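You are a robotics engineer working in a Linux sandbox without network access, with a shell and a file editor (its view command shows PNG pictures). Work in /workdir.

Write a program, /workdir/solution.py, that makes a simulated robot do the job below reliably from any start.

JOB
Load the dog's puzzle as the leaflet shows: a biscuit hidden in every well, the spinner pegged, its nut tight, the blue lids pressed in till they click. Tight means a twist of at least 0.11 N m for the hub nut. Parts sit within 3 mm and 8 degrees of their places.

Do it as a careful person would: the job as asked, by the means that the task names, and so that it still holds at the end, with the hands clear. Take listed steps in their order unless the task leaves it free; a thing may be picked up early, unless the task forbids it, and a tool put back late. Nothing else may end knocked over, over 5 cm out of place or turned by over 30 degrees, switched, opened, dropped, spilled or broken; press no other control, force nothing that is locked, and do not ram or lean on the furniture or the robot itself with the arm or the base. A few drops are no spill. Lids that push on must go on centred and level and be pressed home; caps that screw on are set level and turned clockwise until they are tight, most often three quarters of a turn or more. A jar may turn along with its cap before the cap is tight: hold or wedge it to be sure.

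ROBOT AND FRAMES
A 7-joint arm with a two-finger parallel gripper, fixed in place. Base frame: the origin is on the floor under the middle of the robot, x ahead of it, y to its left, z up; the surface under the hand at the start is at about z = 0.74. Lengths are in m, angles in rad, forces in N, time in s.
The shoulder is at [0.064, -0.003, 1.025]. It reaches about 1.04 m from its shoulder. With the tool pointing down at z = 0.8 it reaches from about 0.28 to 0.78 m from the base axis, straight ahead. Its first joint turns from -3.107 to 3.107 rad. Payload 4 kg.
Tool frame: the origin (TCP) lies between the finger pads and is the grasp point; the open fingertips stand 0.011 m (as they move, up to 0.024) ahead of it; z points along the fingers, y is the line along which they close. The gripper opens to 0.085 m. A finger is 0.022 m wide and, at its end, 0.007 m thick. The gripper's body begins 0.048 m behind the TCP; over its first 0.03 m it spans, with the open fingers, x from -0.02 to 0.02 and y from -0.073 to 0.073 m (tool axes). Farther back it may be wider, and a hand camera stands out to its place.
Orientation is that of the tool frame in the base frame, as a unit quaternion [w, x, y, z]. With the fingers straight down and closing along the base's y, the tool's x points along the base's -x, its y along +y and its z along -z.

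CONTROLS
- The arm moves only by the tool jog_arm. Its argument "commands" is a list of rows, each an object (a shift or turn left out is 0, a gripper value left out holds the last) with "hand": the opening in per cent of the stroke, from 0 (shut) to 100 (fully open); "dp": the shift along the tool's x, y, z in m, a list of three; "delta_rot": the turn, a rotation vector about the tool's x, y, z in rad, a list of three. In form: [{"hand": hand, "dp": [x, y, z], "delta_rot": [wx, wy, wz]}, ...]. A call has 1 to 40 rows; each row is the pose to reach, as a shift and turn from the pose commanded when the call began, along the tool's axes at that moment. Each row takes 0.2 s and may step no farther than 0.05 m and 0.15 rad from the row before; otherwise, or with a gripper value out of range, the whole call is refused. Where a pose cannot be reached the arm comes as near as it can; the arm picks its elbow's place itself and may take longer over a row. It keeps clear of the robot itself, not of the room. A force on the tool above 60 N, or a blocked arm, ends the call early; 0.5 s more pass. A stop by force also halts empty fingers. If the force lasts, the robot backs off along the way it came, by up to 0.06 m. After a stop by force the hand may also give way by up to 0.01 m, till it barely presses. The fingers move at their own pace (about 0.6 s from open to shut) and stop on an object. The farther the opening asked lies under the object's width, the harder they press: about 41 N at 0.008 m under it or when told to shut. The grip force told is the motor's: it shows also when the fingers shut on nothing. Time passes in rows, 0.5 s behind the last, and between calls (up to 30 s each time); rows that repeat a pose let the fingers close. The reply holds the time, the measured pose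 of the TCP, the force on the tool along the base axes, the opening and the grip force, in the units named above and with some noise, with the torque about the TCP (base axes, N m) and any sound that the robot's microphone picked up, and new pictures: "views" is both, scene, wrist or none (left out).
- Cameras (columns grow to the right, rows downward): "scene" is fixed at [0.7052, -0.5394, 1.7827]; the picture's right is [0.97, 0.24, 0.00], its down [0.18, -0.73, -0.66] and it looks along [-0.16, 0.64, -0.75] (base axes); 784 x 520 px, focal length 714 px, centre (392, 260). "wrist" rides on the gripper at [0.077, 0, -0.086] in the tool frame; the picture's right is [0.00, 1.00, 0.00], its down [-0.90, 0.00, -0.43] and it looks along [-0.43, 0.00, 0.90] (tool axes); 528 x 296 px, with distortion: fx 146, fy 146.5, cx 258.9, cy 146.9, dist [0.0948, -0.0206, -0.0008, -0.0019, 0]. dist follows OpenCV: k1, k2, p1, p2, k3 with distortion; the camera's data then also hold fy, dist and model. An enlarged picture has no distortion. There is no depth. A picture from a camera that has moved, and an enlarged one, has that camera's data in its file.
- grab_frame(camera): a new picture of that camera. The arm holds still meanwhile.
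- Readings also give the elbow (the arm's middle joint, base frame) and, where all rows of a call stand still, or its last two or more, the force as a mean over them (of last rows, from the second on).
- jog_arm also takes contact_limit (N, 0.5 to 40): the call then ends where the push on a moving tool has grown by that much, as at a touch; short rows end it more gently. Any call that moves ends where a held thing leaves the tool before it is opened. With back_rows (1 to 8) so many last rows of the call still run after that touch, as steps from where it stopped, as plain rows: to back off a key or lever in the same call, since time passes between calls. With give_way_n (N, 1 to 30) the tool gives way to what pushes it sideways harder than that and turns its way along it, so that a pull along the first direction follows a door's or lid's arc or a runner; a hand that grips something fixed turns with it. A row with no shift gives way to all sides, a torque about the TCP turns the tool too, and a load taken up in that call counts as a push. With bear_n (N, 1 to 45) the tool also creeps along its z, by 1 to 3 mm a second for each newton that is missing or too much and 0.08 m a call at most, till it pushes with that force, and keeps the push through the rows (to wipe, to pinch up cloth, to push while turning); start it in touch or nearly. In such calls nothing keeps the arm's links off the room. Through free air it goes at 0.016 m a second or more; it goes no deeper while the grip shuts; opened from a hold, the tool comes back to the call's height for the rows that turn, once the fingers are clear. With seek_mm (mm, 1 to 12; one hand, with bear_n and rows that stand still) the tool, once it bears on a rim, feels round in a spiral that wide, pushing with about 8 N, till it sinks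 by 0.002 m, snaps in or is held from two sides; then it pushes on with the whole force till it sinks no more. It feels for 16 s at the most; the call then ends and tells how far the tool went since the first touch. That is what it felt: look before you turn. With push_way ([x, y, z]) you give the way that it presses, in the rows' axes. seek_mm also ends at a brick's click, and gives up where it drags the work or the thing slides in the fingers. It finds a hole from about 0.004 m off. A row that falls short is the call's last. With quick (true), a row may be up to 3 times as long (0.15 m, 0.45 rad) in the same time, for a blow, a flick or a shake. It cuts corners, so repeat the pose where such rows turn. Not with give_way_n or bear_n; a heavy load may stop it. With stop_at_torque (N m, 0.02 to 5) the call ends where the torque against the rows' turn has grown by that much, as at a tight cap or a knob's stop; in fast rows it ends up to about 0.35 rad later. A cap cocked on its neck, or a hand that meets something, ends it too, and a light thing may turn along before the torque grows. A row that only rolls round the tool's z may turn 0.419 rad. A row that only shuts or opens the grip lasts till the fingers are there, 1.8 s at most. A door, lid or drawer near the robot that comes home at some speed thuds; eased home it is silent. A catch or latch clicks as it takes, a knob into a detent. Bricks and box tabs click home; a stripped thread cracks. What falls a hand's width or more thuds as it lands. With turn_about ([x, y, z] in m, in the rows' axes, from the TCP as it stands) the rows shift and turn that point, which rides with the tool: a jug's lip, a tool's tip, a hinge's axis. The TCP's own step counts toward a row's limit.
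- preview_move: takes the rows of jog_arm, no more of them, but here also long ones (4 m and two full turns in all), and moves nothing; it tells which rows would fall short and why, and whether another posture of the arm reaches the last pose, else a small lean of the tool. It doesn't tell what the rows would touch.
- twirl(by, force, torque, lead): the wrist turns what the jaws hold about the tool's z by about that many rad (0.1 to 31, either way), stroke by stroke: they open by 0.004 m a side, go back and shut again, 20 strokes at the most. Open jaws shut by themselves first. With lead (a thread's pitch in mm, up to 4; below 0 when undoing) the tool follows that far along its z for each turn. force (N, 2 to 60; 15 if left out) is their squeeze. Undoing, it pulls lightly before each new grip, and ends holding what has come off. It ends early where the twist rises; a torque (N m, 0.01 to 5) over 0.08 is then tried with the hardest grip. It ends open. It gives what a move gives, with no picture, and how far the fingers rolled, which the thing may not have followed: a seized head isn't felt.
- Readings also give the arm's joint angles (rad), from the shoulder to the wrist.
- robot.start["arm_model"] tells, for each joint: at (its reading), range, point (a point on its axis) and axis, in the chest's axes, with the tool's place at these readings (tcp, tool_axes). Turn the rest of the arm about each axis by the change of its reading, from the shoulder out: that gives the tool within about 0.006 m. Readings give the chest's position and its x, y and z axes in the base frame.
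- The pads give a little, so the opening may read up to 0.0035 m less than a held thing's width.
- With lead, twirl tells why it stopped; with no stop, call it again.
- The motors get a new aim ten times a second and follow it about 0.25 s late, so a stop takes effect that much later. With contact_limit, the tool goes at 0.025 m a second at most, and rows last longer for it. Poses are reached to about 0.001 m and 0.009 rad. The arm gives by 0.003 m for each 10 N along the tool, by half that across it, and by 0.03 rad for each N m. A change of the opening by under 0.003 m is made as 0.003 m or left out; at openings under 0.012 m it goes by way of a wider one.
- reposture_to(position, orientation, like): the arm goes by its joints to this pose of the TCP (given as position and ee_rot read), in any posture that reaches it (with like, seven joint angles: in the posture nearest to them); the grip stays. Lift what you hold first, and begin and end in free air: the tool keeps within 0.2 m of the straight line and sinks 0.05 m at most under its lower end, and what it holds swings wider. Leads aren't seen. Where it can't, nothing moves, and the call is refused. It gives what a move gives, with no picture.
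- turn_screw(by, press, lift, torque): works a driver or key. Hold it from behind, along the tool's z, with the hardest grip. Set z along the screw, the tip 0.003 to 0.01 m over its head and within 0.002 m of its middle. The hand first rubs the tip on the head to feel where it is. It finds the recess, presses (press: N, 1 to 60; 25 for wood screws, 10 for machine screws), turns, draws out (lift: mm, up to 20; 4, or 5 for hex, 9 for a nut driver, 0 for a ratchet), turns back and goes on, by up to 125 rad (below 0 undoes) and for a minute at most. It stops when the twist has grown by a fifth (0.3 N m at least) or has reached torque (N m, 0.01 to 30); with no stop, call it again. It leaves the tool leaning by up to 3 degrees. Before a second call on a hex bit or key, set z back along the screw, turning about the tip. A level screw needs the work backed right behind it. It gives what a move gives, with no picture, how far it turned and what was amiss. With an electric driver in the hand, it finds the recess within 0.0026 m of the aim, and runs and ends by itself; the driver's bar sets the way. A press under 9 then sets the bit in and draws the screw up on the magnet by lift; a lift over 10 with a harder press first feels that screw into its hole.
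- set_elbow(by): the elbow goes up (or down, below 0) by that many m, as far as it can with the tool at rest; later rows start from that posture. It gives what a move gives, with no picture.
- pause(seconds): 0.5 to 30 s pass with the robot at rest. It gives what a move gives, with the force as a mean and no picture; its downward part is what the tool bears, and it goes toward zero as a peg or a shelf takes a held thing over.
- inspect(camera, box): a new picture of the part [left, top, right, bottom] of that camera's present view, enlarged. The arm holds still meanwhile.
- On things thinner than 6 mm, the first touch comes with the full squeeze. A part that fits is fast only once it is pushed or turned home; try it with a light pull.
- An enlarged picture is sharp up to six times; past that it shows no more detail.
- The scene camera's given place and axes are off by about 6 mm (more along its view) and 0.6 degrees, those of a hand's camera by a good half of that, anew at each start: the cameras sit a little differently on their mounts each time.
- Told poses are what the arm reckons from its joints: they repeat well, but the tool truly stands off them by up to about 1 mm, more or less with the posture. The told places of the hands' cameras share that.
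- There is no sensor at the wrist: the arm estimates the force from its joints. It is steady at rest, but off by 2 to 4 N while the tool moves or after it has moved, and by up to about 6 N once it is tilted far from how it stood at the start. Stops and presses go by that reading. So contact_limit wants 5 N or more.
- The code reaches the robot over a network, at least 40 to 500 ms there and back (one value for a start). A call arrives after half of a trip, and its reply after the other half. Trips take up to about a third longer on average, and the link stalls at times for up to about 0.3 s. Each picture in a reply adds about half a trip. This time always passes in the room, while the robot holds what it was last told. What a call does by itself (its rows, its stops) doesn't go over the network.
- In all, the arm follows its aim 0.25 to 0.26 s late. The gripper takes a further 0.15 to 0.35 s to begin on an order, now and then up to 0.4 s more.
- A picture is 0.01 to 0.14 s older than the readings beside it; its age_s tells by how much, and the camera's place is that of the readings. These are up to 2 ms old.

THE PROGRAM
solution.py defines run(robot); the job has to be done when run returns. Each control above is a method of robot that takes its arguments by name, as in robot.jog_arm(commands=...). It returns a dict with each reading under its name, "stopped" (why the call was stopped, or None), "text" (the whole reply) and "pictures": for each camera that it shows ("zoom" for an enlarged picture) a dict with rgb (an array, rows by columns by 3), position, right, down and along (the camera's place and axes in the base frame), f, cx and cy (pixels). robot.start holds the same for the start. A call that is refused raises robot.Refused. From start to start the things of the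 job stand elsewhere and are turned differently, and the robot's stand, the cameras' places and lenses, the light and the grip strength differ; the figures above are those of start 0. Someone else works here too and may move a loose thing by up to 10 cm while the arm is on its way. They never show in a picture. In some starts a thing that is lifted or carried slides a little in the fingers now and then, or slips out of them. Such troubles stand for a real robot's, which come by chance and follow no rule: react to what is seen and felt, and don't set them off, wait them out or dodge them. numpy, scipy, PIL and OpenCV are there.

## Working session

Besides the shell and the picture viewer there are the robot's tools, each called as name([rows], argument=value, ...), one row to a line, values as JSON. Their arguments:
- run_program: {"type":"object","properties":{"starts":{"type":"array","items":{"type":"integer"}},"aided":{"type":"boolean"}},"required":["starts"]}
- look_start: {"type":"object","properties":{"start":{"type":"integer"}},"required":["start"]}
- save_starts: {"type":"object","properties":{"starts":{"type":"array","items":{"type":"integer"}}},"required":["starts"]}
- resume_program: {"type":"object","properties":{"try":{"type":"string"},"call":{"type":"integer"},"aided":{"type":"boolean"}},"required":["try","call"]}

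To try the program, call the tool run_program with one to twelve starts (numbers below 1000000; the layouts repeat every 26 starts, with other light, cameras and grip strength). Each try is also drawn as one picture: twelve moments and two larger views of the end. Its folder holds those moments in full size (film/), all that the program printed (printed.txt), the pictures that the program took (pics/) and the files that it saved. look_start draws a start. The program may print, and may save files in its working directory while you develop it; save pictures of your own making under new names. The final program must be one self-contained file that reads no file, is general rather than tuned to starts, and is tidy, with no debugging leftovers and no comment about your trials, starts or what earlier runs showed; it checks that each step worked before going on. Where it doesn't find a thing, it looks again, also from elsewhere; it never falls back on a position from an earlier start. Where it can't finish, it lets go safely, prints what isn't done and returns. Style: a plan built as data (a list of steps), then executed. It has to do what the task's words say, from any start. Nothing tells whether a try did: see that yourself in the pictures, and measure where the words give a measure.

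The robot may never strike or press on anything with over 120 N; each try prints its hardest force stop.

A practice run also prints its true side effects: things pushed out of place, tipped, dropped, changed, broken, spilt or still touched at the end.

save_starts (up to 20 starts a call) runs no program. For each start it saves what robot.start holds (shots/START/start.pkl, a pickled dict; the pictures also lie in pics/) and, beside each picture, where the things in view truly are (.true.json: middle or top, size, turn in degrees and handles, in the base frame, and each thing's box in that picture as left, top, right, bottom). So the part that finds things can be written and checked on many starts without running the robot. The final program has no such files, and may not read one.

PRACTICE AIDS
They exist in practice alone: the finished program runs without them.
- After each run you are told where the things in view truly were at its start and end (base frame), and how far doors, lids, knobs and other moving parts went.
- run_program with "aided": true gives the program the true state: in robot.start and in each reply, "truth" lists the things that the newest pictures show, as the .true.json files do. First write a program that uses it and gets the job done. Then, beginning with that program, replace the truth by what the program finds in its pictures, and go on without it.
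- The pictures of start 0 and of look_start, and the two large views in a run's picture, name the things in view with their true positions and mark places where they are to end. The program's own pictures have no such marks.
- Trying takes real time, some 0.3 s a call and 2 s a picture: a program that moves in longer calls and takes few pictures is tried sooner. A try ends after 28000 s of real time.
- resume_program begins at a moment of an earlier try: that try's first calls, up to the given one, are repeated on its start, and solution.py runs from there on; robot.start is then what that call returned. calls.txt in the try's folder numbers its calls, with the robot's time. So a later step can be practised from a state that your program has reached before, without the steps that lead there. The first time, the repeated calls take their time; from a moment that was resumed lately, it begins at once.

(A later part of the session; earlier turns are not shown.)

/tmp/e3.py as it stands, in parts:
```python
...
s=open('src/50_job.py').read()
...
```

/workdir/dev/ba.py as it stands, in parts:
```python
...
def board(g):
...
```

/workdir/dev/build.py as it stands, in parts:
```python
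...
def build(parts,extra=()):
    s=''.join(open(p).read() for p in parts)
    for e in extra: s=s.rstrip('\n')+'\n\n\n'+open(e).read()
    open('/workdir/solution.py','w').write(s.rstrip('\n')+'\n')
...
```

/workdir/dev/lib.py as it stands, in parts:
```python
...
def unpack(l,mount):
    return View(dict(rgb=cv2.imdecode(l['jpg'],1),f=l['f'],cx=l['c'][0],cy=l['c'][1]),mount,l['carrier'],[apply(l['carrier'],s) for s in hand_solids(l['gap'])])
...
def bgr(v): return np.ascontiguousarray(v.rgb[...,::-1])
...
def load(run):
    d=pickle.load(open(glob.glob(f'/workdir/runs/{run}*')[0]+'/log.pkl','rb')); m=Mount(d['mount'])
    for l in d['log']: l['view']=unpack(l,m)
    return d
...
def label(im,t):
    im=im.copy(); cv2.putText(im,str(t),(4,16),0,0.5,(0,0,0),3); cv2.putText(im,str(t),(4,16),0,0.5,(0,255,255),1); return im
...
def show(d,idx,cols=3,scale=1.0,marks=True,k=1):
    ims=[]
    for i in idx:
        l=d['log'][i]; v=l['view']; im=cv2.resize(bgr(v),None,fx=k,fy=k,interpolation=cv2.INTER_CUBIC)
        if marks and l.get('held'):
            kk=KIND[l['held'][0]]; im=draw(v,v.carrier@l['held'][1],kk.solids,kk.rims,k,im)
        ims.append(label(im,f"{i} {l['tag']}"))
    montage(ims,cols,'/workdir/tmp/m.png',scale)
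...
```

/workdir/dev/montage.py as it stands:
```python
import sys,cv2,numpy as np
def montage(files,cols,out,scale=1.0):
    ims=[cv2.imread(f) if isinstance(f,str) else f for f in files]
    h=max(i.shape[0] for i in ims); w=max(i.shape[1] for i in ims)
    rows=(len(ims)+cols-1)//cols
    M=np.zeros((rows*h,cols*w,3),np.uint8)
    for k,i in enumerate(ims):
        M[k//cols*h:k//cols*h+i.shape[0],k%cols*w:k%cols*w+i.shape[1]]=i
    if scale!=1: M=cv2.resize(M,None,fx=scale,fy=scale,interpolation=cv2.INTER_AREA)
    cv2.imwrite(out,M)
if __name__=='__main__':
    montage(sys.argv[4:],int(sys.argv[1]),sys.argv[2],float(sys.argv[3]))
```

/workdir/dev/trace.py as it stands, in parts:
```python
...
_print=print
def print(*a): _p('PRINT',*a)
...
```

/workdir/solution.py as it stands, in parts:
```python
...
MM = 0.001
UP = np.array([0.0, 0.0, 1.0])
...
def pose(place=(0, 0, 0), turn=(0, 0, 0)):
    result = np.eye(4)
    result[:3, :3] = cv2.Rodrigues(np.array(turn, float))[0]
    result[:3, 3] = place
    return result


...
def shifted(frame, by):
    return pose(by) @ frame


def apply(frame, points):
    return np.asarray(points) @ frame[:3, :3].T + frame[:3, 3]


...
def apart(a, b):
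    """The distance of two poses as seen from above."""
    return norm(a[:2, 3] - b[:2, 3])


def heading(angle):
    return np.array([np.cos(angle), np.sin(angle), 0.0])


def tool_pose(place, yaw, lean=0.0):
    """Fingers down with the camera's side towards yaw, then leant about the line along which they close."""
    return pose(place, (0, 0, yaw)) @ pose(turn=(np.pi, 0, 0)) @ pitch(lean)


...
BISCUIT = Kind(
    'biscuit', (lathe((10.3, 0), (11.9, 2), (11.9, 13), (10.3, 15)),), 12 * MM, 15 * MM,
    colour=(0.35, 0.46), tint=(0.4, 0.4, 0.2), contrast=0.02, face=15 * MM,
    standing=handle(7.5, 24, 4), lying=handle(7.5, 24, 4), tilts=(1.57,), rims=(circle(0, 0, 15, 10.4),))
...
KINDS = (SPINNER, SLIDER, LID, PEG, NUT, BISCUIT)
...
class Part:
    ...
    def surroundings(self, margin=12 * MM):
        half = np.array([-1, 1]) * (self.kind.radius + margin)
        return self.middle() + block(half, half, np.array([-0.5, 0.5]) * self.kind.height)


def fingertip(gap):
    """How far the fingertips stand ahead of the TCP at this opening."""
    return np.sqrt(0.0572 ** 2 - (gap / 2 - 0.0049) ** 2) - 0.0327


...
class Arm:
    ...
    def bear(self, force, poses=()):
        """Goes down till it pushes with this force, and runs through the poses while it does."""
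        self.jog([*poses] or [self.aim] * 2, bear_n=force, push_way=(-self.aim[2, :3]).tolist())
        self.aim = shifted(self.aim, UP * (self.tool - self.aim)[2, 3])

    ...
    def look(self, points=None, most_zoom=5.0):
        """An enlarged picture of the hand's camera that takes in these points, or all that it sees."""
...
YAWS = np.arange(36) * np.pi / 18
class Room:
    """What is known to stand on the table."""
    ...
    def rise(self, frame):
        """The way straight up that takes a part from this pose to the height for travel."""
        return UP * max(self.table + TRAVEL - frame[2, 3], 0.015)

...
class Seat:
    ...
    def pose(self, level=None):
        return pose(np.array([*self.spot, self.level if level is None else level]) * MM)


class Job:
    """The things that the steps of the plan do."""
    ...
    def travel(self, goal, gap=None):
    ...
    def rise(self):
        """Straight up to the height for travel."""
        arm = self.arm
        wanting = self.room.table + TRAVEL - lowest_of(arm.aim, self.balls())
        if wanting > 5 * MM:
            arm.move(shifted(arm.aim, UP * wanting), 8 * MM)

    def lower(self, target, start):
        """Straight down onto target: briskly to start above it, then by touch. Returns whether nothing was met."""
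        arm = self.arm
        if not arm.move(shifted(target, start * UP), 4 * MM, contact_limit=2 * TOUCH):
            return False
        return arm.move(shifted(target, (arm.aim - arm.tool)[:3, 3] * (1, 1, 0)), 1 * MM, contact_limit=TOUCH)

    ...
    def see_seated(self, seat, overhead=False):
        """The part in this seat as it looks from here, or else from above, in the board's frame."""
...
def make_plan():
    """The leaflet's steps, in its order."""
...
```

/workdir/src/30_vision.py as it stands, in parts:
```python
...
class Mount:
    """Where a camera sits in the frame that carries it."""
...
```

View /workdir/tmp/m.png

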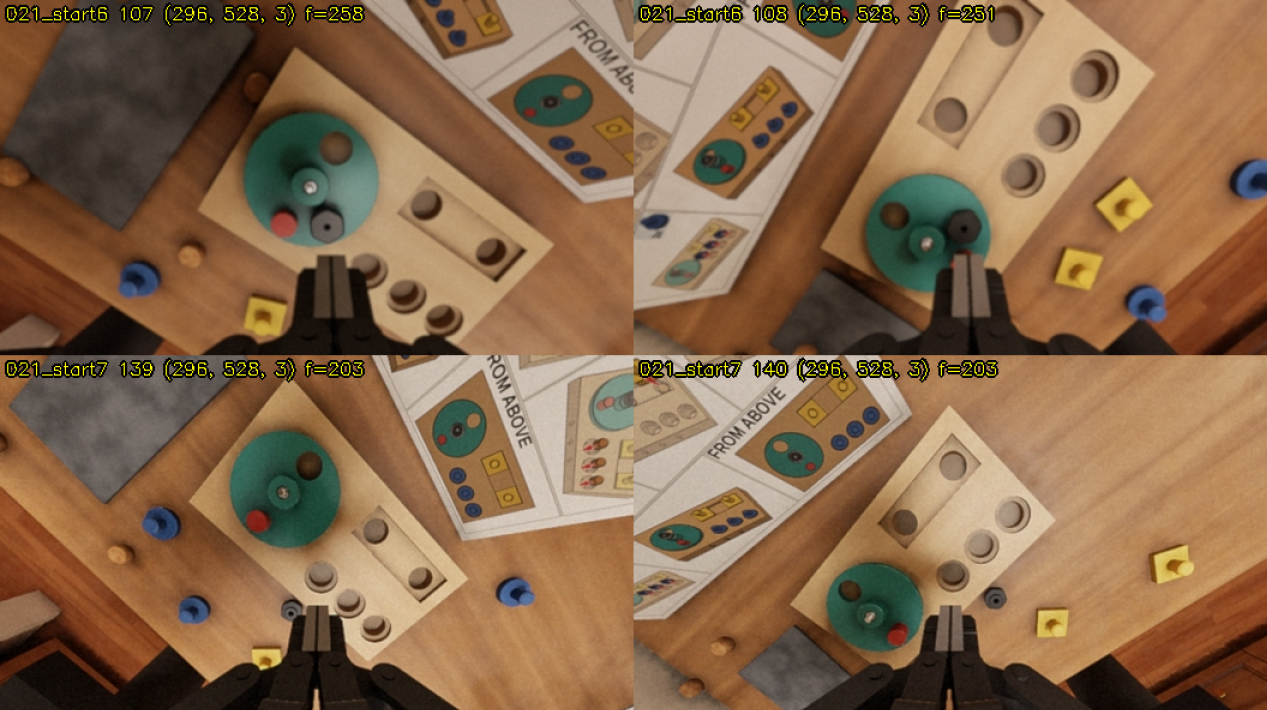

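```bash
cd /workdir && for r in runs/01[1-9]* runs/02*; do [ -f $r/trace.txt ] && awk -v r=$r '/HOOK/{h=NR} /^ *lose/{ if (NR-h>3 || h==0) {print r, NR, prev; print "      ", $0} } {prev=$0}' $r/trace.txt | cut -c1-210; done
```

```text
runs/021_start8 104     ! 138 jog_arm {} F [-1.2, 0.4, -1.1] gap 0.0215 [294.1  42.8  24.1] [ -0.1   0.1 -93.8] [S] stopped in row 8: the held thing left the tool; the commanded pose is now the measured one
           lose <spinner [711.2 203.  798.1] [  -0.     0.1 -134.6] 0.72> has slipped out of the fingers
runs/021_start8 584   see_seated -> None 
         lose <biscuit [448.4 320.6 774. ] [ -0.   -0.  -40.7] 1.00> is not in its seat
runs/021_start8 622   see_seated -> None 
         lose <biscuit [448.2 320.5 774. ] [ -0.   -0.  -40.7] 1.00> is not in its seat
runs/021_start8 673     lower False off [  7.4  -0.3 -46.3] [-0.1 -0.2 -0. ] part [-204.6  106.8   12.5] [ 0.1  2.5 82.1]
           lose <biscuit [375.2 576.9 786.5] [ 0.9  2.2 41.5] 0.88> has slipped out of the fingers
```

```bash
cd /workdir && grep -n -E "PRINT|rejected|lose|^ +<" runs/021_start4/trace.txt | cut -c1-180 | sed -n 16,50p; grep -n -E "PRINT|rejected|lose|^ +<" runs/021_start8/trace.txt | cut -c1-180 | sed -n 30,75p
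```

```text
57:  lose <biscuit [557.5 323.8 824.5] [  0.1  -0.1 -55.7] 0.87> has slipped out of the fingers
58:PRINT put a biscuit into spinner well 2: the biscuit has slipped out of the fingers
70:        <biscuit [425.2 393.2 751.3] [-121.4   11.   122.3] 0.75> true-est [ 1.2 -0.5  0.7] tilt 31
77:    rejected <biscuit [514.5 546.7 739.7] [-0.  0. -0.] 0.60> colour True true-est [ 47.5 -56.7  -0.2] tilt 0
78:PRINT put a biscuit into spinner well 2: the biscuit is not where it was seen
90:        <biscuit [516.4 378.8 778.5] [-21.1  26.7   7.6] 0.87> true-est [ -2.5  -7.6 -20.7] tilt 0
91:        <biscuit [562.3 490.  737.4] [-0. -0. -0.] 0.64> true-est [-0.3  0.   2.1] tilt 0
96:    rejected <biscuit [517.2 377.1 770.2] [0. 0. 0.] 0.46> colour True true-est [ -0.2  -3.1 -13.7] tilt 0
97:PRINT put a biscuit into spinner well 2: the biscuit is not where it was seen
109:        <biscuit [570.2 329.  787.3] [  2.1 -22.4   1.1] 0.84> true-est [ -3.3  -4.7 -26.3] tilt 90
110:        <biscuit [516.9 381.4 784.5] [-0.  0. -0.] 0.81> true-est [  0.1  -7.4 -28. ] tilt 0
111:        <biscuit [411.5 167.2 745.3] [ 31.  -31.9   1.2] 0.56> true-est [156.2 160.5  17.4] tilt 90
116:    rejected <biscuit [567.8 327.1 775.4] [-0. -0. -0.] 0.45> colour True true-est [ -3.8  -3.1 -14.9] tilt 90
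117:PRINT put a biscuit into spinner well 2: the biscuit is not where it was seen
133:    rejected <biscuit [517.3 377.2 771.3] [-0.  0. -0.] 0.42> colour True true-est [ -0.3  -3.2 -14.8] tilt 0
134:PRINT put a biscuit into spinner well 2: the biscuit is not where it was seen
169:PRINT put a biscuit into spinner well 2: the biscuit does not go in
209:PRINT put a biscuit into spinner well 2: the biscuit does not go in
249:PRINT put a biscuit into spinner well 2: the biscuit does not go in
271:  PRINT HOOK drops the spinner over the board
272:  lose <spinner [571.1 328.7 824.7] [  0.1   0.1 -46. ] 0.81> has slipped out of the fingers
273:PRINT put the spinner on its stud: the spinner has slipped out of the fingers
285:        <spinner [570.8 329.7 794.4] [ -5.    3.4 -50.1] 0.62> true-est [ 3.1 -3.3 -0.8] tilt 22
290:    rejected <spinner [571.6 328.9 789.7] [  0.    0.  -48.8] 0.29> colour True true-est [ 3.4 -1.9  3.8] tilt 22
291:PRINT put the spinner on its stud: the spinner is not where it was seen
303:        <spinner [570.8 329.4 794. ] [  4.5  22.4 -43.2] 0.95> true-est [0.2 0.2 0.4] tilt 22
355:PRINT put the spinner on its stud: the spinner does not go in
411:PRINT put the spinner on its stud: the spinner does not go in
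473:PRINT put the spinner on its stud: the spinner does not go in
527:PRINT put the spinner on its stud: the spinner does not go in
580:PRINT put the spinner on its stud: the spinner does not go in
634:PRINT put the spinner on its stud: the spinner does not go in
687:PRINT put the spinner on its stud: the spinner does not go in
739:PRINT put the spinner on its stud: the spinner does not go in
795:PRINT put the spinner on its stud: the spinner does not go in
190:PRINT peg the spinner: the peg is not where it was seen
255:  PRINT HOOK drops the nut over the table
257:  lose <nut [324.6 183.6 868.7] [ 57.7 -26.8 119.6] 0.88> has slipped out of the fingers
258:PRINT screw the nut on tight: the nut has slipped out of the fingers
270:        <nut [285.4 243.5 740.3] [ 0. -0. 16.] 0.70> true-est [ 0.6 -0.5  6.2] tilt 148
271:        <nut [276.4 116.5 753.8] [-62.8  72.8  63.1] 0.56> true-est [  8.4 118.1   1.1] tilt 148
272:        <nut [185.2 207.3 740.3] [ 0.  -0.  -9.9] 0.45> true-est [100.8  35.7   6.2] tilt 148
308:        <nut [344.4 158.6 753.6] [-90.5  52.6  90.5] 0.90> true-est [-0.2 -0.   1.4] tilt 90
312:    rejected <nut [181.9 211.3 740.2] [-0.  -0.  35.1] 0.22> colour True true-est [158.1 -45.3   6.3] tilt 90
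313:PRINT screw the nut on tight: the nut is not where it was seen
340:        <nut [260.8 325.3 740.3] [-0.  0. 46.] 1.00> true-est [-0.8 -0.3 -0.8] tilt 0
432:  PRINT HOOK drops the slider over the board
433:  lose <slider [507.6 367.5 825.2] [-0.   0.1 49.2] 0.83> has slipped out of the fingers
434:PRINT cover track well 1 with a slider: the slider has slipped out of the fingers
446:        <slider [509.8 371.8 773.5] [-20.9  -4.7  42.8] 0.79> true-est [ 0.4 -0.3  0.1] tilt 18
490:  PRINT HOOK drops the biscuit over the board
491:  lose <biscuit [435.  321.4 825. ] [ -0.    0.2 -30.5] 0.93> has slipped out of the fingers
492:PRINT put a biscuit into lid well 1: the biscuit has slipped out of the fingers
504:        <biscuit [427.  440.7 777.9] [28.3 13.8 -4.7] 0.70> true-est [-49.6  -4.1 -20.3] tilt 0
509:    rejected <biscuit [424.5 436.9 781.6] [ 1.  31.4 -7.4] 0.61> colour True true-est [-49.4  -3.6 -24. ] tilt 0
510:PRINT put a biscuit into lid well 1: the biscuit is not where it was seen
522:        <biscuit [561.7 329.8 778.8] [-26.7   1.4  13.1] 0.87> true-est [  4.5  -8.2 -29.5] tilt 0
523:        <biscuit [448.8 323.7 785.9] [-42.3  82.2  42.6] 0.82> true-est [ -7.1  -7.9 -26. ] tilt 90
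528:    rejected <biscuit [563.8 356.4 787.2] [ 64.7  70.8 -65.9] 0.28> colour True true-est [  1.6 -24.  -31.4] tilt 0
529:PRINT put a biscuit into lid well 1: the biscuit is not where it was seen
545:    rejected <biscuit [462.4 339.7 773. ] [ 0.  0. -0.] 0.25> colour True true-est [-16.4 -17.7 -20.5] tilt 90
546:PRINT put a biscuit into lid well 1: the biscuit is not where it was seen
558:        <biscuit [424.9 438.9 778.2] [18.4 27.8  4.6] 0.78> true-est [-49.4  -3.8 -20.4] tilt 0
559:        <biscuit [317.1 109.8 752. ] [-101.2   40.9  101.7] 0.57> true-est [134.3 207.    7.9] tilt 90
584:  lose <biscuit [448.4 320.6 774. ] [ -0.   -0.  -40.7] 1.00> is not in its seat
585:PRINT put a biscuit into lid well 1: the biscuit is not in its seat
597:        <biscuit [447.4 314.5 769.3] [18.4 -2.3 10.1] 0.71> true-est [-0.4  0.9  0.5] tilt 20
622:  lose <biscuit [448.2 320.5 774. ] [ -0.   -0.  -40.7] 1.00> is not in its seat
623:PRINT put a biscuit into lid well 1: the biscuit is not in its seat
665:PRINT put a biscuit into lid well 1: the biscuit does not go in
673:    lose <biscuit [375.2 576.9 786.5] [ 0.9  2.2 41.5] 0.88> has slipped out of the fingers
684:        <biscuit [347.1 592.2 738. ] [-0.  0.  0.] 0.69> true-est [-1.1 -0.2  1.5] tilt 0
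716:PRINT put a biscuit into lid well 1: the biscuit does not go in
750:PRINT put a biscuit into lid well 1: the biscuit can not be set in as it is held
790:PRINT put a biscuit into lid well 1: the biscuit does not go in
832:PRINT put a biscuit into lid well 1: the biscuit does not go in
875:PRINT put a biscuit into lid well 1: the biscuit does not go in
917:PRINT put a biscuit into lid well 1: the biscuit does not go in
959:PRINT put a biscuit into lid well 1: the biscuit does not go in
999:PRINT put a biscuit into lid well 1: the biscuit does not go in
1038:PRINT put a biscuit into lid well 1: the biscuit does not go in
```

```bash
cd /workdir && for r in runs/01[1-9]* runs/020*; do [ -f $r/trace.txt ] && { echo "$r picks $(grep -c '^ *held ' $r/trace.txt)"; grep -n -E "left the tool|slipped|thud|not where|measure_held -> False" $r/trace.txt | cut -c1-200; }; done; grep -h -E "true-est" runs/020*/trace.txt | grep -c .
```

```text
runs/013_start15 picks 4
runs/014_start15 picks 4
runs/015_start15 picks 14
212:    measure_held -> False
292:    measure_held -> False
295:    measure_held -> False
314:    measure_held -> False
333:    measure_held -> False
381:    measure_held -> False
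452:    measure_held -> False
479:    measure_held -> False
runs/016_start0 picks 36
95:PRINT peg the spinner: the peg is not where it was seen
140:    measure_held -> False [ 0.4  0.2 25.3] [ -0.3   1.7 -15.4] 0.77 true-est [-0.4  0.4 -0.7] tilt 0
191:    ! 243 reposture_to {} F [2.5, -6.5, -1.8] gap 0.0188 [159.1  68.5  52.8] [  -0.     0.8 -155.7] stopped: the held thing left the tool; the commanded pose is now the measured one
192:PRINT put a biscuit into track well 2: the arm stopped on its way: the held thing left the tool; the commanded pose is now the measured one
590:    ! 724 jog_arm {} F [-1.7, -3.1, -0.8] gap 0.0096 [-50.1 135.6  17.5] [ -0.    0.1 -60.6] stopped in row 7: the held thing left the tool; the commanded pose is now the measured one
591:PRINT cover track well 1 with a slider: the slider has slipped out of the fingers
runs/016_start10 picks 3
runs/016_start3 picks 13
144:    measure_held -> False [ 0.4  0.2 28.4] [ 1.7  3.1 48.8] 0.86 true-est [-0.8 -0.6 -0.3] tilt 0
runs/016_start5 picks 6
40:      ! 65 jog_arm {'contact_limit': 7} F [3.0, 0.1, -0.7] gap 0.0189 [-107.3    0.5   -0.8] [ 0.1  0.5 99.8] stopped in row 9: the held thing left the tool; the commanded pose is now the measured 
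42:PRINT put a biscuit into spinner well 1: the biscuit has slipped out of the fingers
112:PRINT peg the spinner: the peg is not where it was seen
209:PRINT screw the nut on tight: the nut is not where it was seen
228:PRINT screw the nut on tight: the nut is not where it was seen
244:PRINT screw the nut on tight: the nut is not where it was seen
259:PRINT screw the nut on tight: the nut is not where it was seen
274:PRINT screw the nut on tight: the nut is not where it was seen
289:PRINT screw the nut on tight: the nut is not where it was seen
304:PRINT screw the nut on tight: the nut is not where it was seen
runs/020_start26 picks 15
30:PRINT put a biscuit into spinner well 1: the biscuit is not where it was seen
50:PRINT put a biscuit into spinner well 1: the biscuit is not where it was seen
349:PRINT put a biscuit into lid well 3: the biscuit is not where it was seen
runs/020_start27 picks 15
100:PRINT peg the spinner: the peg is not where it was seen
350:PRINT press blue lid 2 in: the blue lid is not where it was seen
runs/020_start29 picks 15
57:    measure_held -> False [-4.   0.2 30.6] [-4.3 -7.7 60. ] 0.91 true-est [ 0.5  0.6 -0.7] tilt 0
runs/020_start31 picks 16
25:PRINT put a biscuit into spinner well 1: the biscuit is not where it was seen
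70:PRINT put a biscuit into spinner well 2: the biscuit is not where it was seen
89:PRINT put a biscuit into spinner well 2: the biscuit is not where it was seen
108:PRINT put a biscuit into spinner well 2: the biscuit is not where it was seen
368:PRINT put a biscuit into lid well 1: the biscuit is not where it was seen
385:PRINT put a biscuit into lid well 1: the biscuit is not where it was seen
405:PRINT put a biscuit into lid well 1: the biscuit is not where it was seen
423:PRINT put a biscuit into lid well 1: the biscuit is not where it was seen
441:PRINT put a biscuit into lid well 1: the biscuit is not where it was seen
459:PRINT put a biscuit into lid well 1: the biscuit is not where it was seen
476:PRINT put a biscuit into lid well 1: the biscuit is not where it was seen
506:PRINT put a biscuit into lid well 1: the biscuit is not where it was seen
522:PRINT put a biscuit into lid well 1: the biscuit is not where it was seen
runs/020_start33 picks 15
73:    ! 103 jog_arm {} F [1.3, -0.2, 0.4] gap 0.022 [313.2   3.6  54.5] [ 0.1 -0.1 83.3] [S] stopped in row 12: the held thing left the tool; the commanded pose is now the measured one
74:PRINT put the spinner on its stud: the spinner has slipped out of the fingers
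runs/020_start35 picks 11
27:PRINT put a biscuit into spinner well 1: the biscuit is not where it was seen
195:PRINT put a biscuit into track well 1: the biscuit is not where it was seen
244:PRINT put a biscuit into track well 2: the biscuit is not where it was seen
261:PRINT put a biscuit into track well 2: the biscuit is not where it was seen
280:PRINT put a biscuit into track well 2: the biscuit is not where it was seen
299:PRINT put a biscuit into track well 2: the biscuit is not where it was seen
317:PRINT put a biscuit into track well 2: the biscuit is not where it was seen
333:PRINT put a biscuit into track well 2: the biscuit is not where it was seen
391:    measure_held -> False [-1.5  0.3 39.9] [ 0.1 -2.6 -6.7] 0.93 true-est [ 0.  -0.5 -0.3] tilt 0
439:PRINT put a biscuit into lid well 1: the biscuit is not where it was seen
456:PRINT put a biscuit into lid well 1: the biscuit is not where it was seen
474:PRINT put a biscuit into lid well 1: the biscuit is not where it was seen
493:PRINT put a biscuit into lid well 1: the biscuit is not where it was seen
509:PRINT put a biscuit into lid well 1: the biscuit is not where it was seen
526:PRINT put a biscuit into lid well 1: the biscuit is not where it was seen
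544:PRINT put a biscuit into lid well 1: the biscuit is not where it was seen
560:PRINT put a biscuit into lid well 1: the biscuit is not where it was seen
577:PRINT put a biscuit into lid well 1: the biscuit is not where it was seen
595:PRINT put a biscuit into lid well 1: the biscuit is not where it was seen
618:    ! 709 reposture_to {} F [1.6, -0.5, 0.8] gap 0.0188 [-254.4  -66.2   51. ] [  0.2  -0.2 101.2] [S] stopped: the held thing left the tool; the commanded pose is now the measured one
619:PRINT put a biscuit into lid well 1: the arm stopped on its way: the held thing left the tool; the commanded pose is now the measured one
667:PRINT put a biscuit into lid well 2: the biscuit is not where it was seen
684:PRINT put a biscuit into lid well 2: the biscuit is not where it was seen
704:PRINT put a biscuit into lid well 2: the biscuit is not where it was seen
723:PRINT put a biscuit into lid well 2: the biscuit is not where it was seen
739:PRINT put a biscuit into lid well 2: the biscuit is not where it was seen
780:PRINT put a biscuit into lid well 2: the biscuit is not where it was seen
801:PRINT put a biscuit into lid well 2: the biscuit is not where it was seen
819:PRINT put a biscuit into lid well 2: the biscuit is not where it was seen
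838:PRINT put a biscuit into lid well 2: the biscuit is not where it was seen
858:PRINT put a biscuit into lid well 2: the biscuit is not where it was seen
runs/020_start38 picks 9
203:    ! 250 reposture_to {} F [0.2, 3.2, 0.1] gap 0.01 [171.9 -22.2  53.4] [  0.2   0.4 160.3] [S] stopped: the held thing left the tool; the commanded pose is now the measured one
204:PRINT cover track well 1 with a slider: the arm stopped on its way: the held thing left the tool; the commanded pose is now the measured one
runs/020_start51 picks 17
70:PRINT put a biscuit into spinner well 2: the biscuit is not where it was seen
88:PRINT put a biscuit into spinner well 2: the biscuit is not where it was seen
106:PRINT put a biscuit into spinner well 2: the biscuit is not where it was seen
261:PRINT put a biscuit into track well 2: the biscuit is not where it was seen
281:PRINT put a biscuit into track well 2: the biscuit is not where it was seen
312:PRINT put a biscuit into track well 2: the biscuit is not where it was seen
333:PRINT put a biscuit into track well 2: the biscuit is not where it was seen
352:PRINT put a biscuit into track well 2: the biscuit is not where it was seen
368:PRINT put a biscuit into track well 2: the biscuit is not where it was seen
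481:PRINT put a biscuit into lid well 2: the biscuit is not where it was seen
498:PRINT put a biscuit into lid well 2: the biscuit is not where it was seen
518:PRINT put a biscuit into lid well 2: the biscuit is not where it was seen
560:PRINT put a biscuit into lid well 2: the biscuit is not where it was seen
577:PRINT put a biscuit into lid well 2: the biscuit is not where it was seen
594:PRINT put a biscuit into lid well 2: the biscuit is not where it was seen
612:PRINT put a biscuit into lid well 2: the biscuit is not where it was seen
630:PRINT put a biscuit into lid well 2: the biscuit is not where it was seen
646:PRINT put a biscuit into lid well 2: the biscuit is not where it was seen
696:    measure_held -> False [-5.3 -0.9 23.2] [-22.6 -32.1  67.5] 0.93 true-est [ 0.   0.5 -5.4] tilt 0
569
```

```bash
cd /workdir && grep -n -E "#[0-9]+ (search_near|see_seated|examine)" runs/021_start4/trace.txt | sed -n 1,30p | tr -s ' ' | tr '\n' ';'; echo; sed -n 490,600p runs/021_start8/trace.txt | grep -E "#[0-9]+ (search_near|see_seated|examine)" | tr -s ' ' | tr '\n' ';'
```

```text
29: #24 examine;44: #29 see_seated;49: #30 examine;63: #34 see_seated;66: #35 search_near;67: #36 search_near;73: #38 examine;74: #39 examine;83: #42 see_seated;86: #43 search_near;87: #44 search_near;94: #46 examine;95: #47 examine;102: #49 see_seated;105: #50 search_near;106: #51 search_near;114: #53 examine;115: #54 examine;122: #56 see_seated;125: #57 search_near;126: #58 search_near;131: #60 examine;132: #61 examine;139: #63 see_seated;143: #64 examine;144: #65 examine;179: #74 see_seated;183: #75 examine;184: #76 examine;219: #85 see_seated;
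 #178 see_seated; #179 search_near; #180 search_near; #182 examine; #183 examine; #185 see_seated; #186 search_near; #187 search_near; #189 examine; #190 examine; #192 see_seated; #193 search_near; #194 search_near; #196 examine; #197 examine; #199 see_seated; #200 search_near; #201 search_near; #203 examine; #204 examine; #209 see_seated; #211 see_seated; #213 see_seated; #214 search_near; #215 search_near; #217 examine;
```

```bash
cd /workdir/dev && cat > t_a.py <<'EOF'
exec(open('lib.py').read())
ims=[]
for run,idx in (('021_start4',(34,35,36,53,54,43)),('021_start8',(178,179,180,196,197,211))):
    d=pickle.load(open(f'/workdir/runs/{run}/log.pkl','rb')); m=Mount(d['mount'])
    for i in idx:
        v=unpack(d['log'][i],m); ims.append(label(bgr(v),f'{run} {i} {d["log"][i]["tag"]} f={v.focal:.0f}'))
montage(ims,3,'/workdir/tmp/m.png',1.0)
EOF
python t_a.py
```

```text
(no output)
```

View /workdir/tmp/m.png

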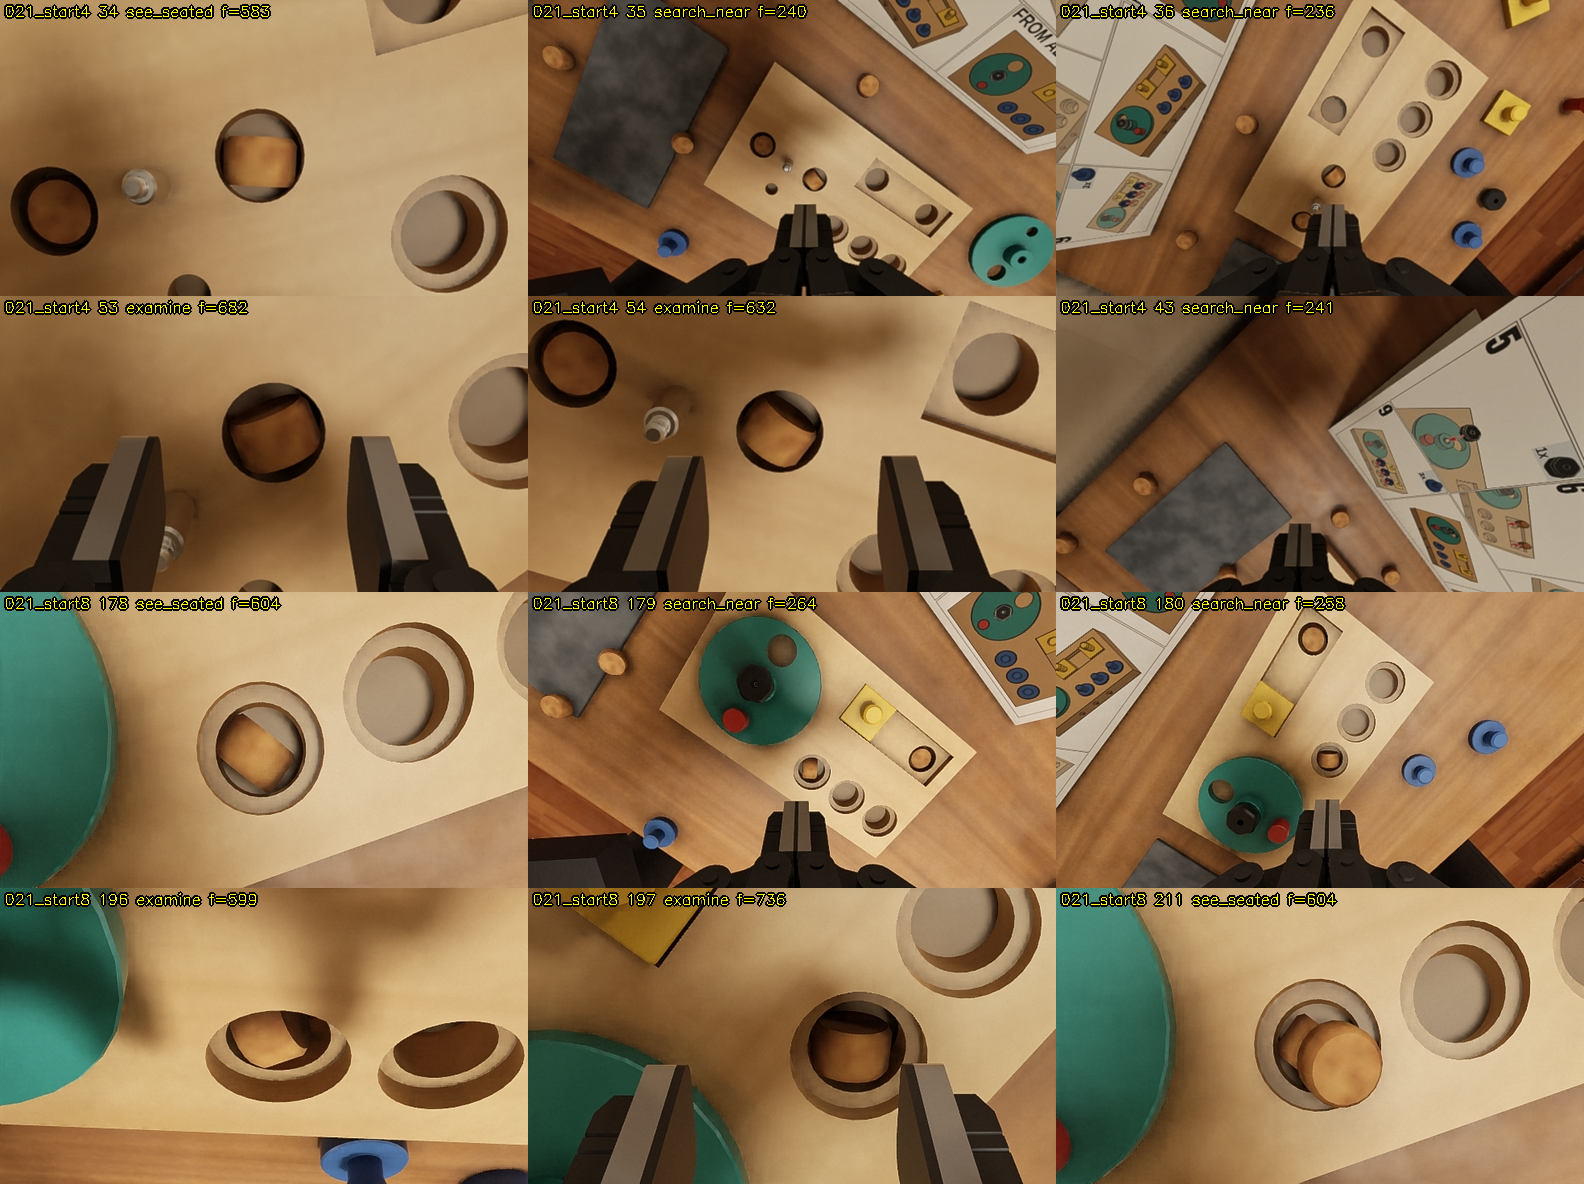

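```bash
cd /workdir && sed -n 488,503p runs/021_start8/trace.txt | cut -c1-160; sed -n 54,68p runs/021_start4/trace.txt | cut -c1-160; grep -n slabs runs/021_start8/trace.txt runs/021_start4/trace.txt | cut -c1-400; cat dev/build.py; sed -n 88,96p runs/021_start4/calls.txt | cut -c1-200
```

```text
    #176 pick
  held [-0.1  0.3 27.8] [ 0.1 -0.1 70.1] gap 0.0241 lean 0.0
  PRINT HOOK drops the biscuit over the board
  lose <biscuit [435.  321.4 825. ] [ -0.    0.2 -30.5] 0.93> has slipped out of the fingers
PRINT put a biscuit into lid well 1: the biscuit has slipped out of the fingers
recover t=1458 call=638
place biscuit@(18, -40) t=1460 call=639
      #177 shares [0.997]
    fit_board [0.2 0.3 0. ] [-0. -0. -0.]
    #178 see_seated
  see_seated -> None 
    search_near <biscuit [435.  321.4 825. ] [ -0.    0.2 -30.5] 0.93> t=1463 call=643
      #179 search_near
      #180 search_near
        #181 shares [0.99]
      fit_board [-0.1  0.3  0. ] [ 0. -0. -0.]
    #32 pick
  held [-0.   0.2 28.5] [ 0.1 -0.  49.9] gap 0.0241 lean 0.0
  PRINT HOOK drops the biscuit over the board
  lose <biscuit [557.5 323.8 824.5] [  0.1  -0.1 -55.7] 0.87> has slipped out of the fingers
PRINT put a biscuit into spinner well 2: the biscuit has slipped out of the fingers
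recover t=169 call=86
place biscuit@(-37, 0) t=171 call=87
      #33 shares [0.976]
    fit_board [-0.1  0.1  0. ] [-0. -0.  0.]
    #34 see_seated
  see_seated -> None 
    search_near <biscuit [557.5 323.8 824.5] [  0.1  -0.1 -55.7] 0.87> t=176 call=91
      #35 search_near
      #36 search_near
        #37 shares [0.982]
runs/021_start8/trace.txt:9:    slabs [('[194.9 669.3 740.3] [  0.   0. -45.]', 0.51, 90), ('[538.9 514.5 740.3] [  -0.   -0. -141.]', 0.23, 63)] jars [[0.842 0.048 0.036 0.861]
runs/021_start4/trace.txt:9:    slabs [('[679.1 448.8 739.6] [  -0.   -0. -136.]', 0.23, 63), ('[343.5 607.3 739.6] [  0.   0. -45.]', 0.49, 90)] jars [[ 0.984 -0.022  0.036  0.861]
import sys,glob
def build(parts,extra=()):
    s=''.join(open(p).read() for p in parts)
    for e in extra: s=s.rstrip('\n')+'\n\n\n'+open(e).read()
    open('/workdir/solution.py','w').write(s.rstrip('\n')+'\n')
if __name__=='__main__':
    build(sorted(glob.glob('/workdir/src/*.py')),sys.argv[1:])
88 174.2 s reposture_to
89 175.6 s pause
90 176.0 s inspect
91 176.6 s inspect
92 178.6 s jog_arm
93 182.3 s reposture_to
94 183.7 s pause
95 184.2 s inspect
96 190.4 s reposture_to
```

```bash
cd /workdir/dev && cat > mkexp.py <<'EOF'
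# python dev/mkexp.py RUN LOGINDEX BODY : builds a practice program that restores a rough state from a log entry
import sys,pickle,subprocess,numpy as np
run,i,body=sys.argv[1],int(sys.argv[2]),sys.argv[3]
d=pickle.load(open(f'/workdir/runs/{run}/log.pkl','rb')); l=d['log'][i]
st=dict(board=l['board'].tolist(),mount=d['mount'].tolist(),seated=[(n,p.tolist()) for n,p in l['seated']],loose=[(n,p.tolist()) for n,p in l['loose']])
open('/tmp/exp_state.py','w').write(f'''_ST={st!r}
def restore(robot):
    job=Job(robot); job.arm.mount.frame=np.array(_ST['mount']); job.room=room=Room(np.array(_ST['board']))
    K={{k.name:k for k in KINDS}}
    seats=[s.arguments[0] for s in make_plan() if s.arguments]
    for n,p in _ST['seated']:
        p=np.array(p); s=min([s for s in seats if s.kind is K[n]],key=lambda s:apart(s.pose(),p)); room.seated[s]=Part(K[n],p)
    room.loose=[Part(K[n],np.array(p)) for n,p in _ST['loose']]
    return job,seats
'''+open(body).read())
subprocess.run(['python','/workdir/dev/build.py','/tmp/exp_state.py','/workdir/dev/trace.py'])
EOF
cat > e_stir.py <<'EOF'
def run(robot):
    job,seats=restore(robot); arm,room=job.arm,job.room
    seat=[s for s in seats if s.kind is BISCUIT and s.spot==SPOT][0]
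    job.see_seated(seat,True)
    spot=(room.board@seat.pose(seat.level+24))[:3,3]
    tools=[tool_pose(spot,yaw,LEAN)@pose((-np.sign(LEAN)*11*MM*-1*CORNER,0,-fingertip(0))) for yaw in YAWS]
    costs=room.costs([shifted(t,UP*0.012) for t in tools],0,room.rise(pose(spot)))
    tool=tools[costs.argmin()]
    low=apply(tool,[(-0.011,0,fingertip(0)),(0.011,0,fingertip(0))]); print('corners',apply(inv(room.board),low)*1000,costs.min())
    c=np.array([(-0.011,0,fingertip(0)),(0.011,0,fingertip(0))])[low[:,2].argmin()]
    job.travel(shifted(tool,room.rise(pose(spot))),0)
    job.lower(shifted(tool,-12*MM*UP),15*MM)
    where=lambda:apply(inv(room.board)@arm.tool,c)*1000
    print('touch',where(),arm.force); arm.look(Part(BISCUIT,room.board@seat.pose()).surroundings(0.02))
    for k in range(3):
        mid=shifted(tool,UP*(arm.aim-tool)[2,3])
        ring=[shifted(mid,RADIUS*MM*min(1,a/1.5,(4*np.pi-a)/1.5)*heading(a)) for a in np.linspace(0,4*np.pi,33)]
        arm.bear(FORCE,ring)
        print('stirred',where(),arm.force); arm.look(Part(BISCUIT,room.board@seat.pose()).surroundings(0.02))
        if where()[2]<seat.level+16.5: break
    job.rise()
    print('seated',job.see_seated(seat,True) is not None)
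EOF
cd /workdir && (echo "SPOT=(18,-40); LEAN=0.6; CORNER=1; RADIUS=6; FORCE=7"; cat dev/e_stir.py) > /tmp/body.py && python dev/mkexp.py 021_start8 178 /tmp/body.py && python -c "
exec(open('/workdir/solution.py').read().split('import pickle as _pk')[0])
t=tool_pose((0,0,0),0,0.6); print(apply(t,[(-0.011,0,0),(0.011,0,0)]))"
```

```text
[[-9.07869176e-03 -7.60636357e-19 -6.21106721e-03]
 [ 9.07869176e-03  7.60636357e-19  6.21106721e-03]]
```

resume_program(try="021_start8", call=643, aided=true)

```text
start 8: the program crashed; ended at 1464 s after 0 calls; force stops 0; side effects: none; picture: runs/022_start8/film.png
truly, at the start (base frame, m): dog puzzle board middle [0.461, 0.363, 0.774], turned -41.0 degrees; dog biscuit middle [0.375, 0.577, 0.747], turned 46.0 degrees; dog biscuit middle [0.264, 0.321, 0.747], turned -166.0 degrees; dog biscuit middle [0.21, 0.342, 0.747], turned 73.0 degrees; dog biscuit middle [0.046, 0.47, 0.747], turned 56.0 degrees; dog biscuit middle [0.256, 0.443, 0.752], turned -177.0 degrees; dog biscuit middle [0.238, 0.649, 0.747], turned 13.0 degrees; dog biscuit middle [0.188, 0.405, 0.753], turned -149.0 degrees; spinner lid middle [0.711, 0.203, 0.752], turned -135.0 degrees; lock peg middle [0.5, 0.092, 0.761], turned 138.0 degrees; square slider middle [0.559, 0.069, 0.755], turned 130.0 degrees; square slider middle [0.538, -0.009, 0.755], turned 36.0 degrees; hub nut middle [0.339, 0.166, 0.748], turned -150.0 degrees; pop lid middle [0.266, 0.242, 0.755], turned -125.0 degrees; pop lid middle [0.419, 0.218, 0.755], turned -51.0 degrees; pop lid middle [0.451, 0.141, 0.755], turned -142.0 degrees
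truly, at the end (base frame, m): dog puzzle board middle [0.46, 0.363, 0.774], turned -41.0 degrees; dog biscuit middle [0.446, 0.322, 0.76], turned -98.0 degrees; dog biscuit middle [0.566, 0.325, 0.756], turned 73.0 degrees; dog biscuit middle [0.256, 0.443, 0.752], turned -177.0 degrees; dog biscuit middle [0.188, 0.405, 0.753], turned -149.0 degrees; spinner lid middle [0.405, 0.41, 0.787], turned -39.0 degrees; lock peg middle [0.381, 0.381, 0.779], turned -81.0 degrees; square slider middle [0.506, 0.377, 0.782], turned 49.0 degrees; square slider middle [0.538, -0.009, 0.755], turned 36.0 degrees; hub nut middle [0.406, 0.41, 0.808], turned -108.0 degrees; pop lid middle [0.258, 0.249, 0.756], turned -122.0 degrees; pop lid middle [0.419, 0.218, 0.755], turned -51.0 degrees; pop lid middle [0.451, 0.141, 0.755], turned -142.0 degrees; serving slate middle [0.233, 0.516, 0.743], turned -45.0 degrees; leaflet middle [0.613, 0.574, 0.873], turned -50.0 degrees; green jar lid middle [0.636, -0.042, 0.754], turned 45.0 degrees
Traceback (most recent call last):
  File "solution.py", line 1971, in run
    _pk.dump(dict(log=_LOG,mount=j.arm.mount.frame,board=j.room.board if j.room else None),open('log.pkl','wb'))
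                                 ^^^^^
AttributeError: 'NoneType' object has no attribute 'arm'
```

```bash
cd /workdir && python - <<'EOF'
s=open('dev/trace.py').read()
s=s.replace("""    j=_J[0]
    _pk.dump(""","""    j=_J[0]
    if j is None: _print('\\n'.join(_OUT)); return
    _pk.dump(""")
open('dev/trace.py','w').write(s)
s=open('dev/mkexp.py').read()
s=s.replace("    job=Job(robot);","    if 'wrist' not in robot.start['pictures']: robot.start=robot.grab_frame(camera='wrist')\n    job=Job(robot);")
open('dev/mkexp.py','w').write(s)
EOF
python dev/mkexp.py 021_start8 178 /tmp/body.py
```

```text
(no output)
```

resume_program(try="021_start8", call=643, aided=true)

```text
start 8: the program ran to its end; ended at 1464 s after 1 calls; force stops 0; side effects: none; picture: runs/023_start8/film.png
truly, at the start (base frame, m): dog puzzle board middle [0.461, 0.363, 0.774], turned -41.0 degrees; dog biscuit middle [0.375, 0.577, 0.747], turned 46.0 degrees; dog biscuit middle [0.264, 0.321, 0.747], turned -166.0 degrees; dog biscuit middle [0.21, 0.342, 0.747], turned 73.0 degrees; dog biscuit middle [0.046, 0.47, 0.747], turned 56.0 degrees; dog biscuit middle [0.256, 0.443, 0.752], turned -177.0 degrees; dog biscuit middle [0.238, 0.649, 0.747], turned 13.0 degrees; dog biscuit middle [0.188, 0.405, 0.753], turned -149.0 degrees; spinner lid middle [0.711, 0.203, 0.752], turned -135.0 degrees; lock peg middle [0.5, 0.092, 0.761], turned 138.0 degrees; square slider middle [0.559, 0.069, 0.755], turned 130.0 degrees; square slider middle [0.538, -0.009, 0.755], turned 36.0 degrees; hub nut middle [0.339, 0.166, 0.748], turned -150.0 degrees; pop lid middle [0.266, 0.242, 0.755], turned -125.0 degrees; pop lid middle [0.419, 0.218, 0.755], turned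 -51.0 degrees; pop lid middle [0.451, 0.141, 0.755], turned -142.0 degrees
truly, at the end (base frame, m): dog puzzle board middle [0.46, 0.363, 0.774], turned -41.0 degrees; dog biscuit middle [0.446, 0.322, 0.76], turned -98.0 degrees; dog biscuit middle [0.566, 0.325, 0.756], turned 73.0 degrees; dog biscuit middle [0.256, 0.443, 0.752], turned -177.0 degrees; dog biscuit middle [0.188, 0.405, 0.753], turned -149.0 degrees; spinner lid middle [0.405, 0.41, 0.787], turned -39.0 degrees; lock peg middle [0.381, 0.381, 0.779], turned -81.0 degrees; square slider middle [0.506, 0.377, 0.782], turned 49.0 degrees; square slider middle [0.538, -0.009, 0.755], turned 36.0 degrees; hub nut middle [0.406, 0.41, 0.808], turned -108.0 degrees; pop lid middle [0.258, 0.249, 0.756], turned -122.0 degrees; pop lid middle [0.419, 0.218, 0.755], turned -51.0 degrees; pop lid middle [0.451, 0.141, 0.755], turned -142.0 degrees; serving slate middle [0.233, 0.516, 0.743], turned -45.0 degrees; leaflet middle [0.613, 0.574, 0.873], turned -50.0 degrees; green jar lid middle [0.636, -0.042, 0.754], turned 45.0 degrees
CRASH Traceback (most recent call last):
  File "solution.py", line 1969, in run
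    try: _run(_Spy(robot))
         ~~~~^^^^^^^^^^^^^
  File "solution.py", line 1840, in run
    job,seats=restore(robot); arm,room=job.arm,job.room
              ~~~~~~~^^^^^^^
  File "solution.py", line 1831, in restore
    job=Job(robot); job.arm.mount.frame=np.array(_ST['mount']); job.room=room=Room(np.array(_ST['board']))
  File "solution.py", line 1195, in __init__
    self.arm = Arm(robot)
               ~~~^^^^^^^
  File "solution.py", line 866, in __init__
    self.note(robot.start)
    ~~~~~~~~~^^^^^^^^^^^^^
  File "solution.py", line 870, in note
    w, x, y, z = reply['ee_rot']
                 ~~~~~^^^^^^^^^^
KeyError: 'ee_rot'
```

```bash
cd /workdir && python - <<'EOF'
s=open('dev/mkexp.py').read()
s=s.replace("    if 'wrist' not in robot.start['pictures']: robot.start=robot.grab_frame(camera='wrist')\n","    robot.start=dict(robot.pause(seconds=0.5),pictures=robot.grab_frame(camera='wrist')['pictures'])\n")
open('dev/mkexp.py','w').write(s)
EOF
python dev/mkexp.py 021_start8 178 /tmp/body.py
```

```text
(no output)
```

resume_program(try="021_start8", call=643, aided=true)

```text
start 8: the program ran to its end; ended at 1522 s after 23 calls; force stops 0; side effects: none; picture: runs/024_start8/film.png
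truly, at the start (base frame, m): dog puzzle board middle [0.461, 0.363, 0.774], turned -41.0 degrees; dog biscuit middle [0.375, 0.577, 0.747], turned 46.0 degrees; dog biscuit middle [0.264, 0.321, 0.747], turned -166.0 degrees; dog biscuit middle [0.21, 0.342, 0.747], turned 73.0 degrees; dog biscuit middle [0.046, 0.47, 0.747], turned 56.0 degrees; dog biscuit middle [0.256, 0.443, 0.752], turned -177.0 degrees; dog biscuit middle [0.238, 0.649, 0.747], turned 13.0 degrees; dog biscuit middle [0.188, 0.405, 0.753], turned -149.0 degrees; spinner lid middle [0.711, 0.203, 0.752], turned -135.0 degrees; lock peg middle [0.5, 0.092, 0.761], turned 138.0 degrees; square slider middle [0.559, 0.069, 0.755], turned 130.0 degrees; square slider middle [0.538, -0.009, 0.755], turned 36.0 degrees; hub nut middle [0.339, 0.166, 0.748], turned -150.0 degrees; pop lid middle [0.266, 0.242, 0.755], turned -125.0 degrees; pop lid middle [0.419, 0.218, 0.755], turned -51.0 degrees; pop lid middle [0.451, 0.141, 0.755], turned -142.0 degrees
truly, at the end (base frame, m): dog puzzle board middle [0.46, 0.363, 0.774], turned -41.0 degrees; dog biscuit middle [0.448, 0.321, 0.76], turned -136.0 degrees; dog biscuit middle [0.566, 0.325, 0.756], turned 73.0 degrees; dog biscuit middle [0.256, 0.443, 0.752], turned -177.0 degrees; dog biscuit middle [0.188, 0.405, 0.753], turned -149.0 degrees; spinner lid middle [0.405, 0.41, 0.787], turned -39.0 degrees; lock peg middle [0.381, 0.381, 0.779], turned -81.0 degrees; square slider middle [0.506, 0.377, 0.782], turned 49.0 degrees; square slider middle [0.538, -0.009, 0.755], turned 36.0 degrees; hub nut middle [0.406, 0.41, 0.808], turned -108.0 degrees; pop lid middle [0.258, 0.249, 0.756], turned -122.0 degrees; pop lid middle [0.419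, 0.218, 0.755], turned -51.0 degrees; pop lid middle [0.451, 0.141, 0.755], turned -142.0 degrees; serving slate middle [0.233, 0.516, 0.743], turned -45.0 degrees; leaflet middle [0.613, 0.574, 0.873], turned -50.0 degrees; green jar lid middle [0.636, -0.042, 0.754], turned 45.0 degrees
 [-1.5  1.8  1.6]
PRINT stirred [ 16.291 -41.188  -2.502] [-1.9 -0.8  7.5]
PRINT stirred [ 15.704 -40.558  -2.508] [-2.7 -0.1  7.3]
PRINT stirred [ 17.9  -39.97  -2.81] [0.2 1.  6.3]
PRINT seated True
```

```bash
cd /workdir && cut -c1-250 runs/024*/trace.txt
```

```text
    #0 shares [0.997]
  fit_board [-0.2  0.2 -0. ] [-0. -0.  0.]
  #1 see_seated
see_seated -> None 
PRINT corners [[ 18.    -40.      0.   ]
 [  3.953 -28.495  12.422]] 1.1834889390739625
  ! 11 jog_arm {'contact_limit': 7} F [-1.5, 1.8, 1.6] gap 0.0  [S] stopped in row 11: touch
lower False off [ 5.5  0.1 -7.8] [ 0.2  0.  -0.1] part 
PRINT touch [ 17.875 -39.891  -2.426] [-1.5  1.8  1.6]
#2 run
! 13 jog_arm {'bear_n': 7} F [-1.9, -0.8, 7.5] gap 0.0   
PRINT stirred [ 16.291 -41.188  -2.502] [-1.9 -0.8  7.5]
#3 run
! 15 jog_arm {'bear_n': 7} F [-2.7, -0.1, 7.3] gap 0.0   
PRINT stirred [ 15.704 -40.558  -2.508] [-2.7 -0.1  7.3]
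#4 run
! 17 jog_arm {'bear_n': 7} F [0.2, 1.0, 6.3] gap 0.0   
PRINT stirred [ 17.9  -39.97  -2.81] [0.2 1.  6.3]
#5 run
    #6 shares [1.]
  fit_board [ 0.  -0.3  0. ] [-0. -0. -0.]
  #7 see_seated
see_seated -> <biscuit [ 19.8 -40.  -25.3] [-0.   0.1 -0. ] 0.58> true-est [-1.7  1.8  3.8] tilt 90
PRINT seated True
real 79
```

```bash
cd /workdir/dev && python -c "
exec(open('lib.py').read())
d=load('024'); show(d,[1,2,3,4,5,7],3)"; grep -h "see_seated -> <biscuit" ../runs/02[01]*/trace.txt | sed -E 's/.*\] ([0-9.]+)>.*/\1/' | sort -n | tr '\n' ' '
```

```text
0.58 0.81 0.84 0.87 0.87 0.90 0.90 0.90 0.90 0.94 0.94 0.94 0.94 0.94 0.94 0.94 0.94 0.94 0.94 0.94 0.94 0.94 0.94 0.94 0.94 0.94 0.97 0.97 0.97 0.97 0.97 0.97 0.97 0.97 0.97 0.97 0.97 0.97 0.97 1.00 1.00 1.00 1.00 1.00 1.00 1.00 1.00 1.00 1.00 1.00 1.00 1.00 1.00 1.00 1.00 1.00 1.00 1.00 1.00 1.00 1.00 1.00 1.00 1.00 1.00 1.00 1.00 1.00 1.00 1.00 1.00 1.00 1.00 1.00 1.00 1.00 1.00 1.00 
```

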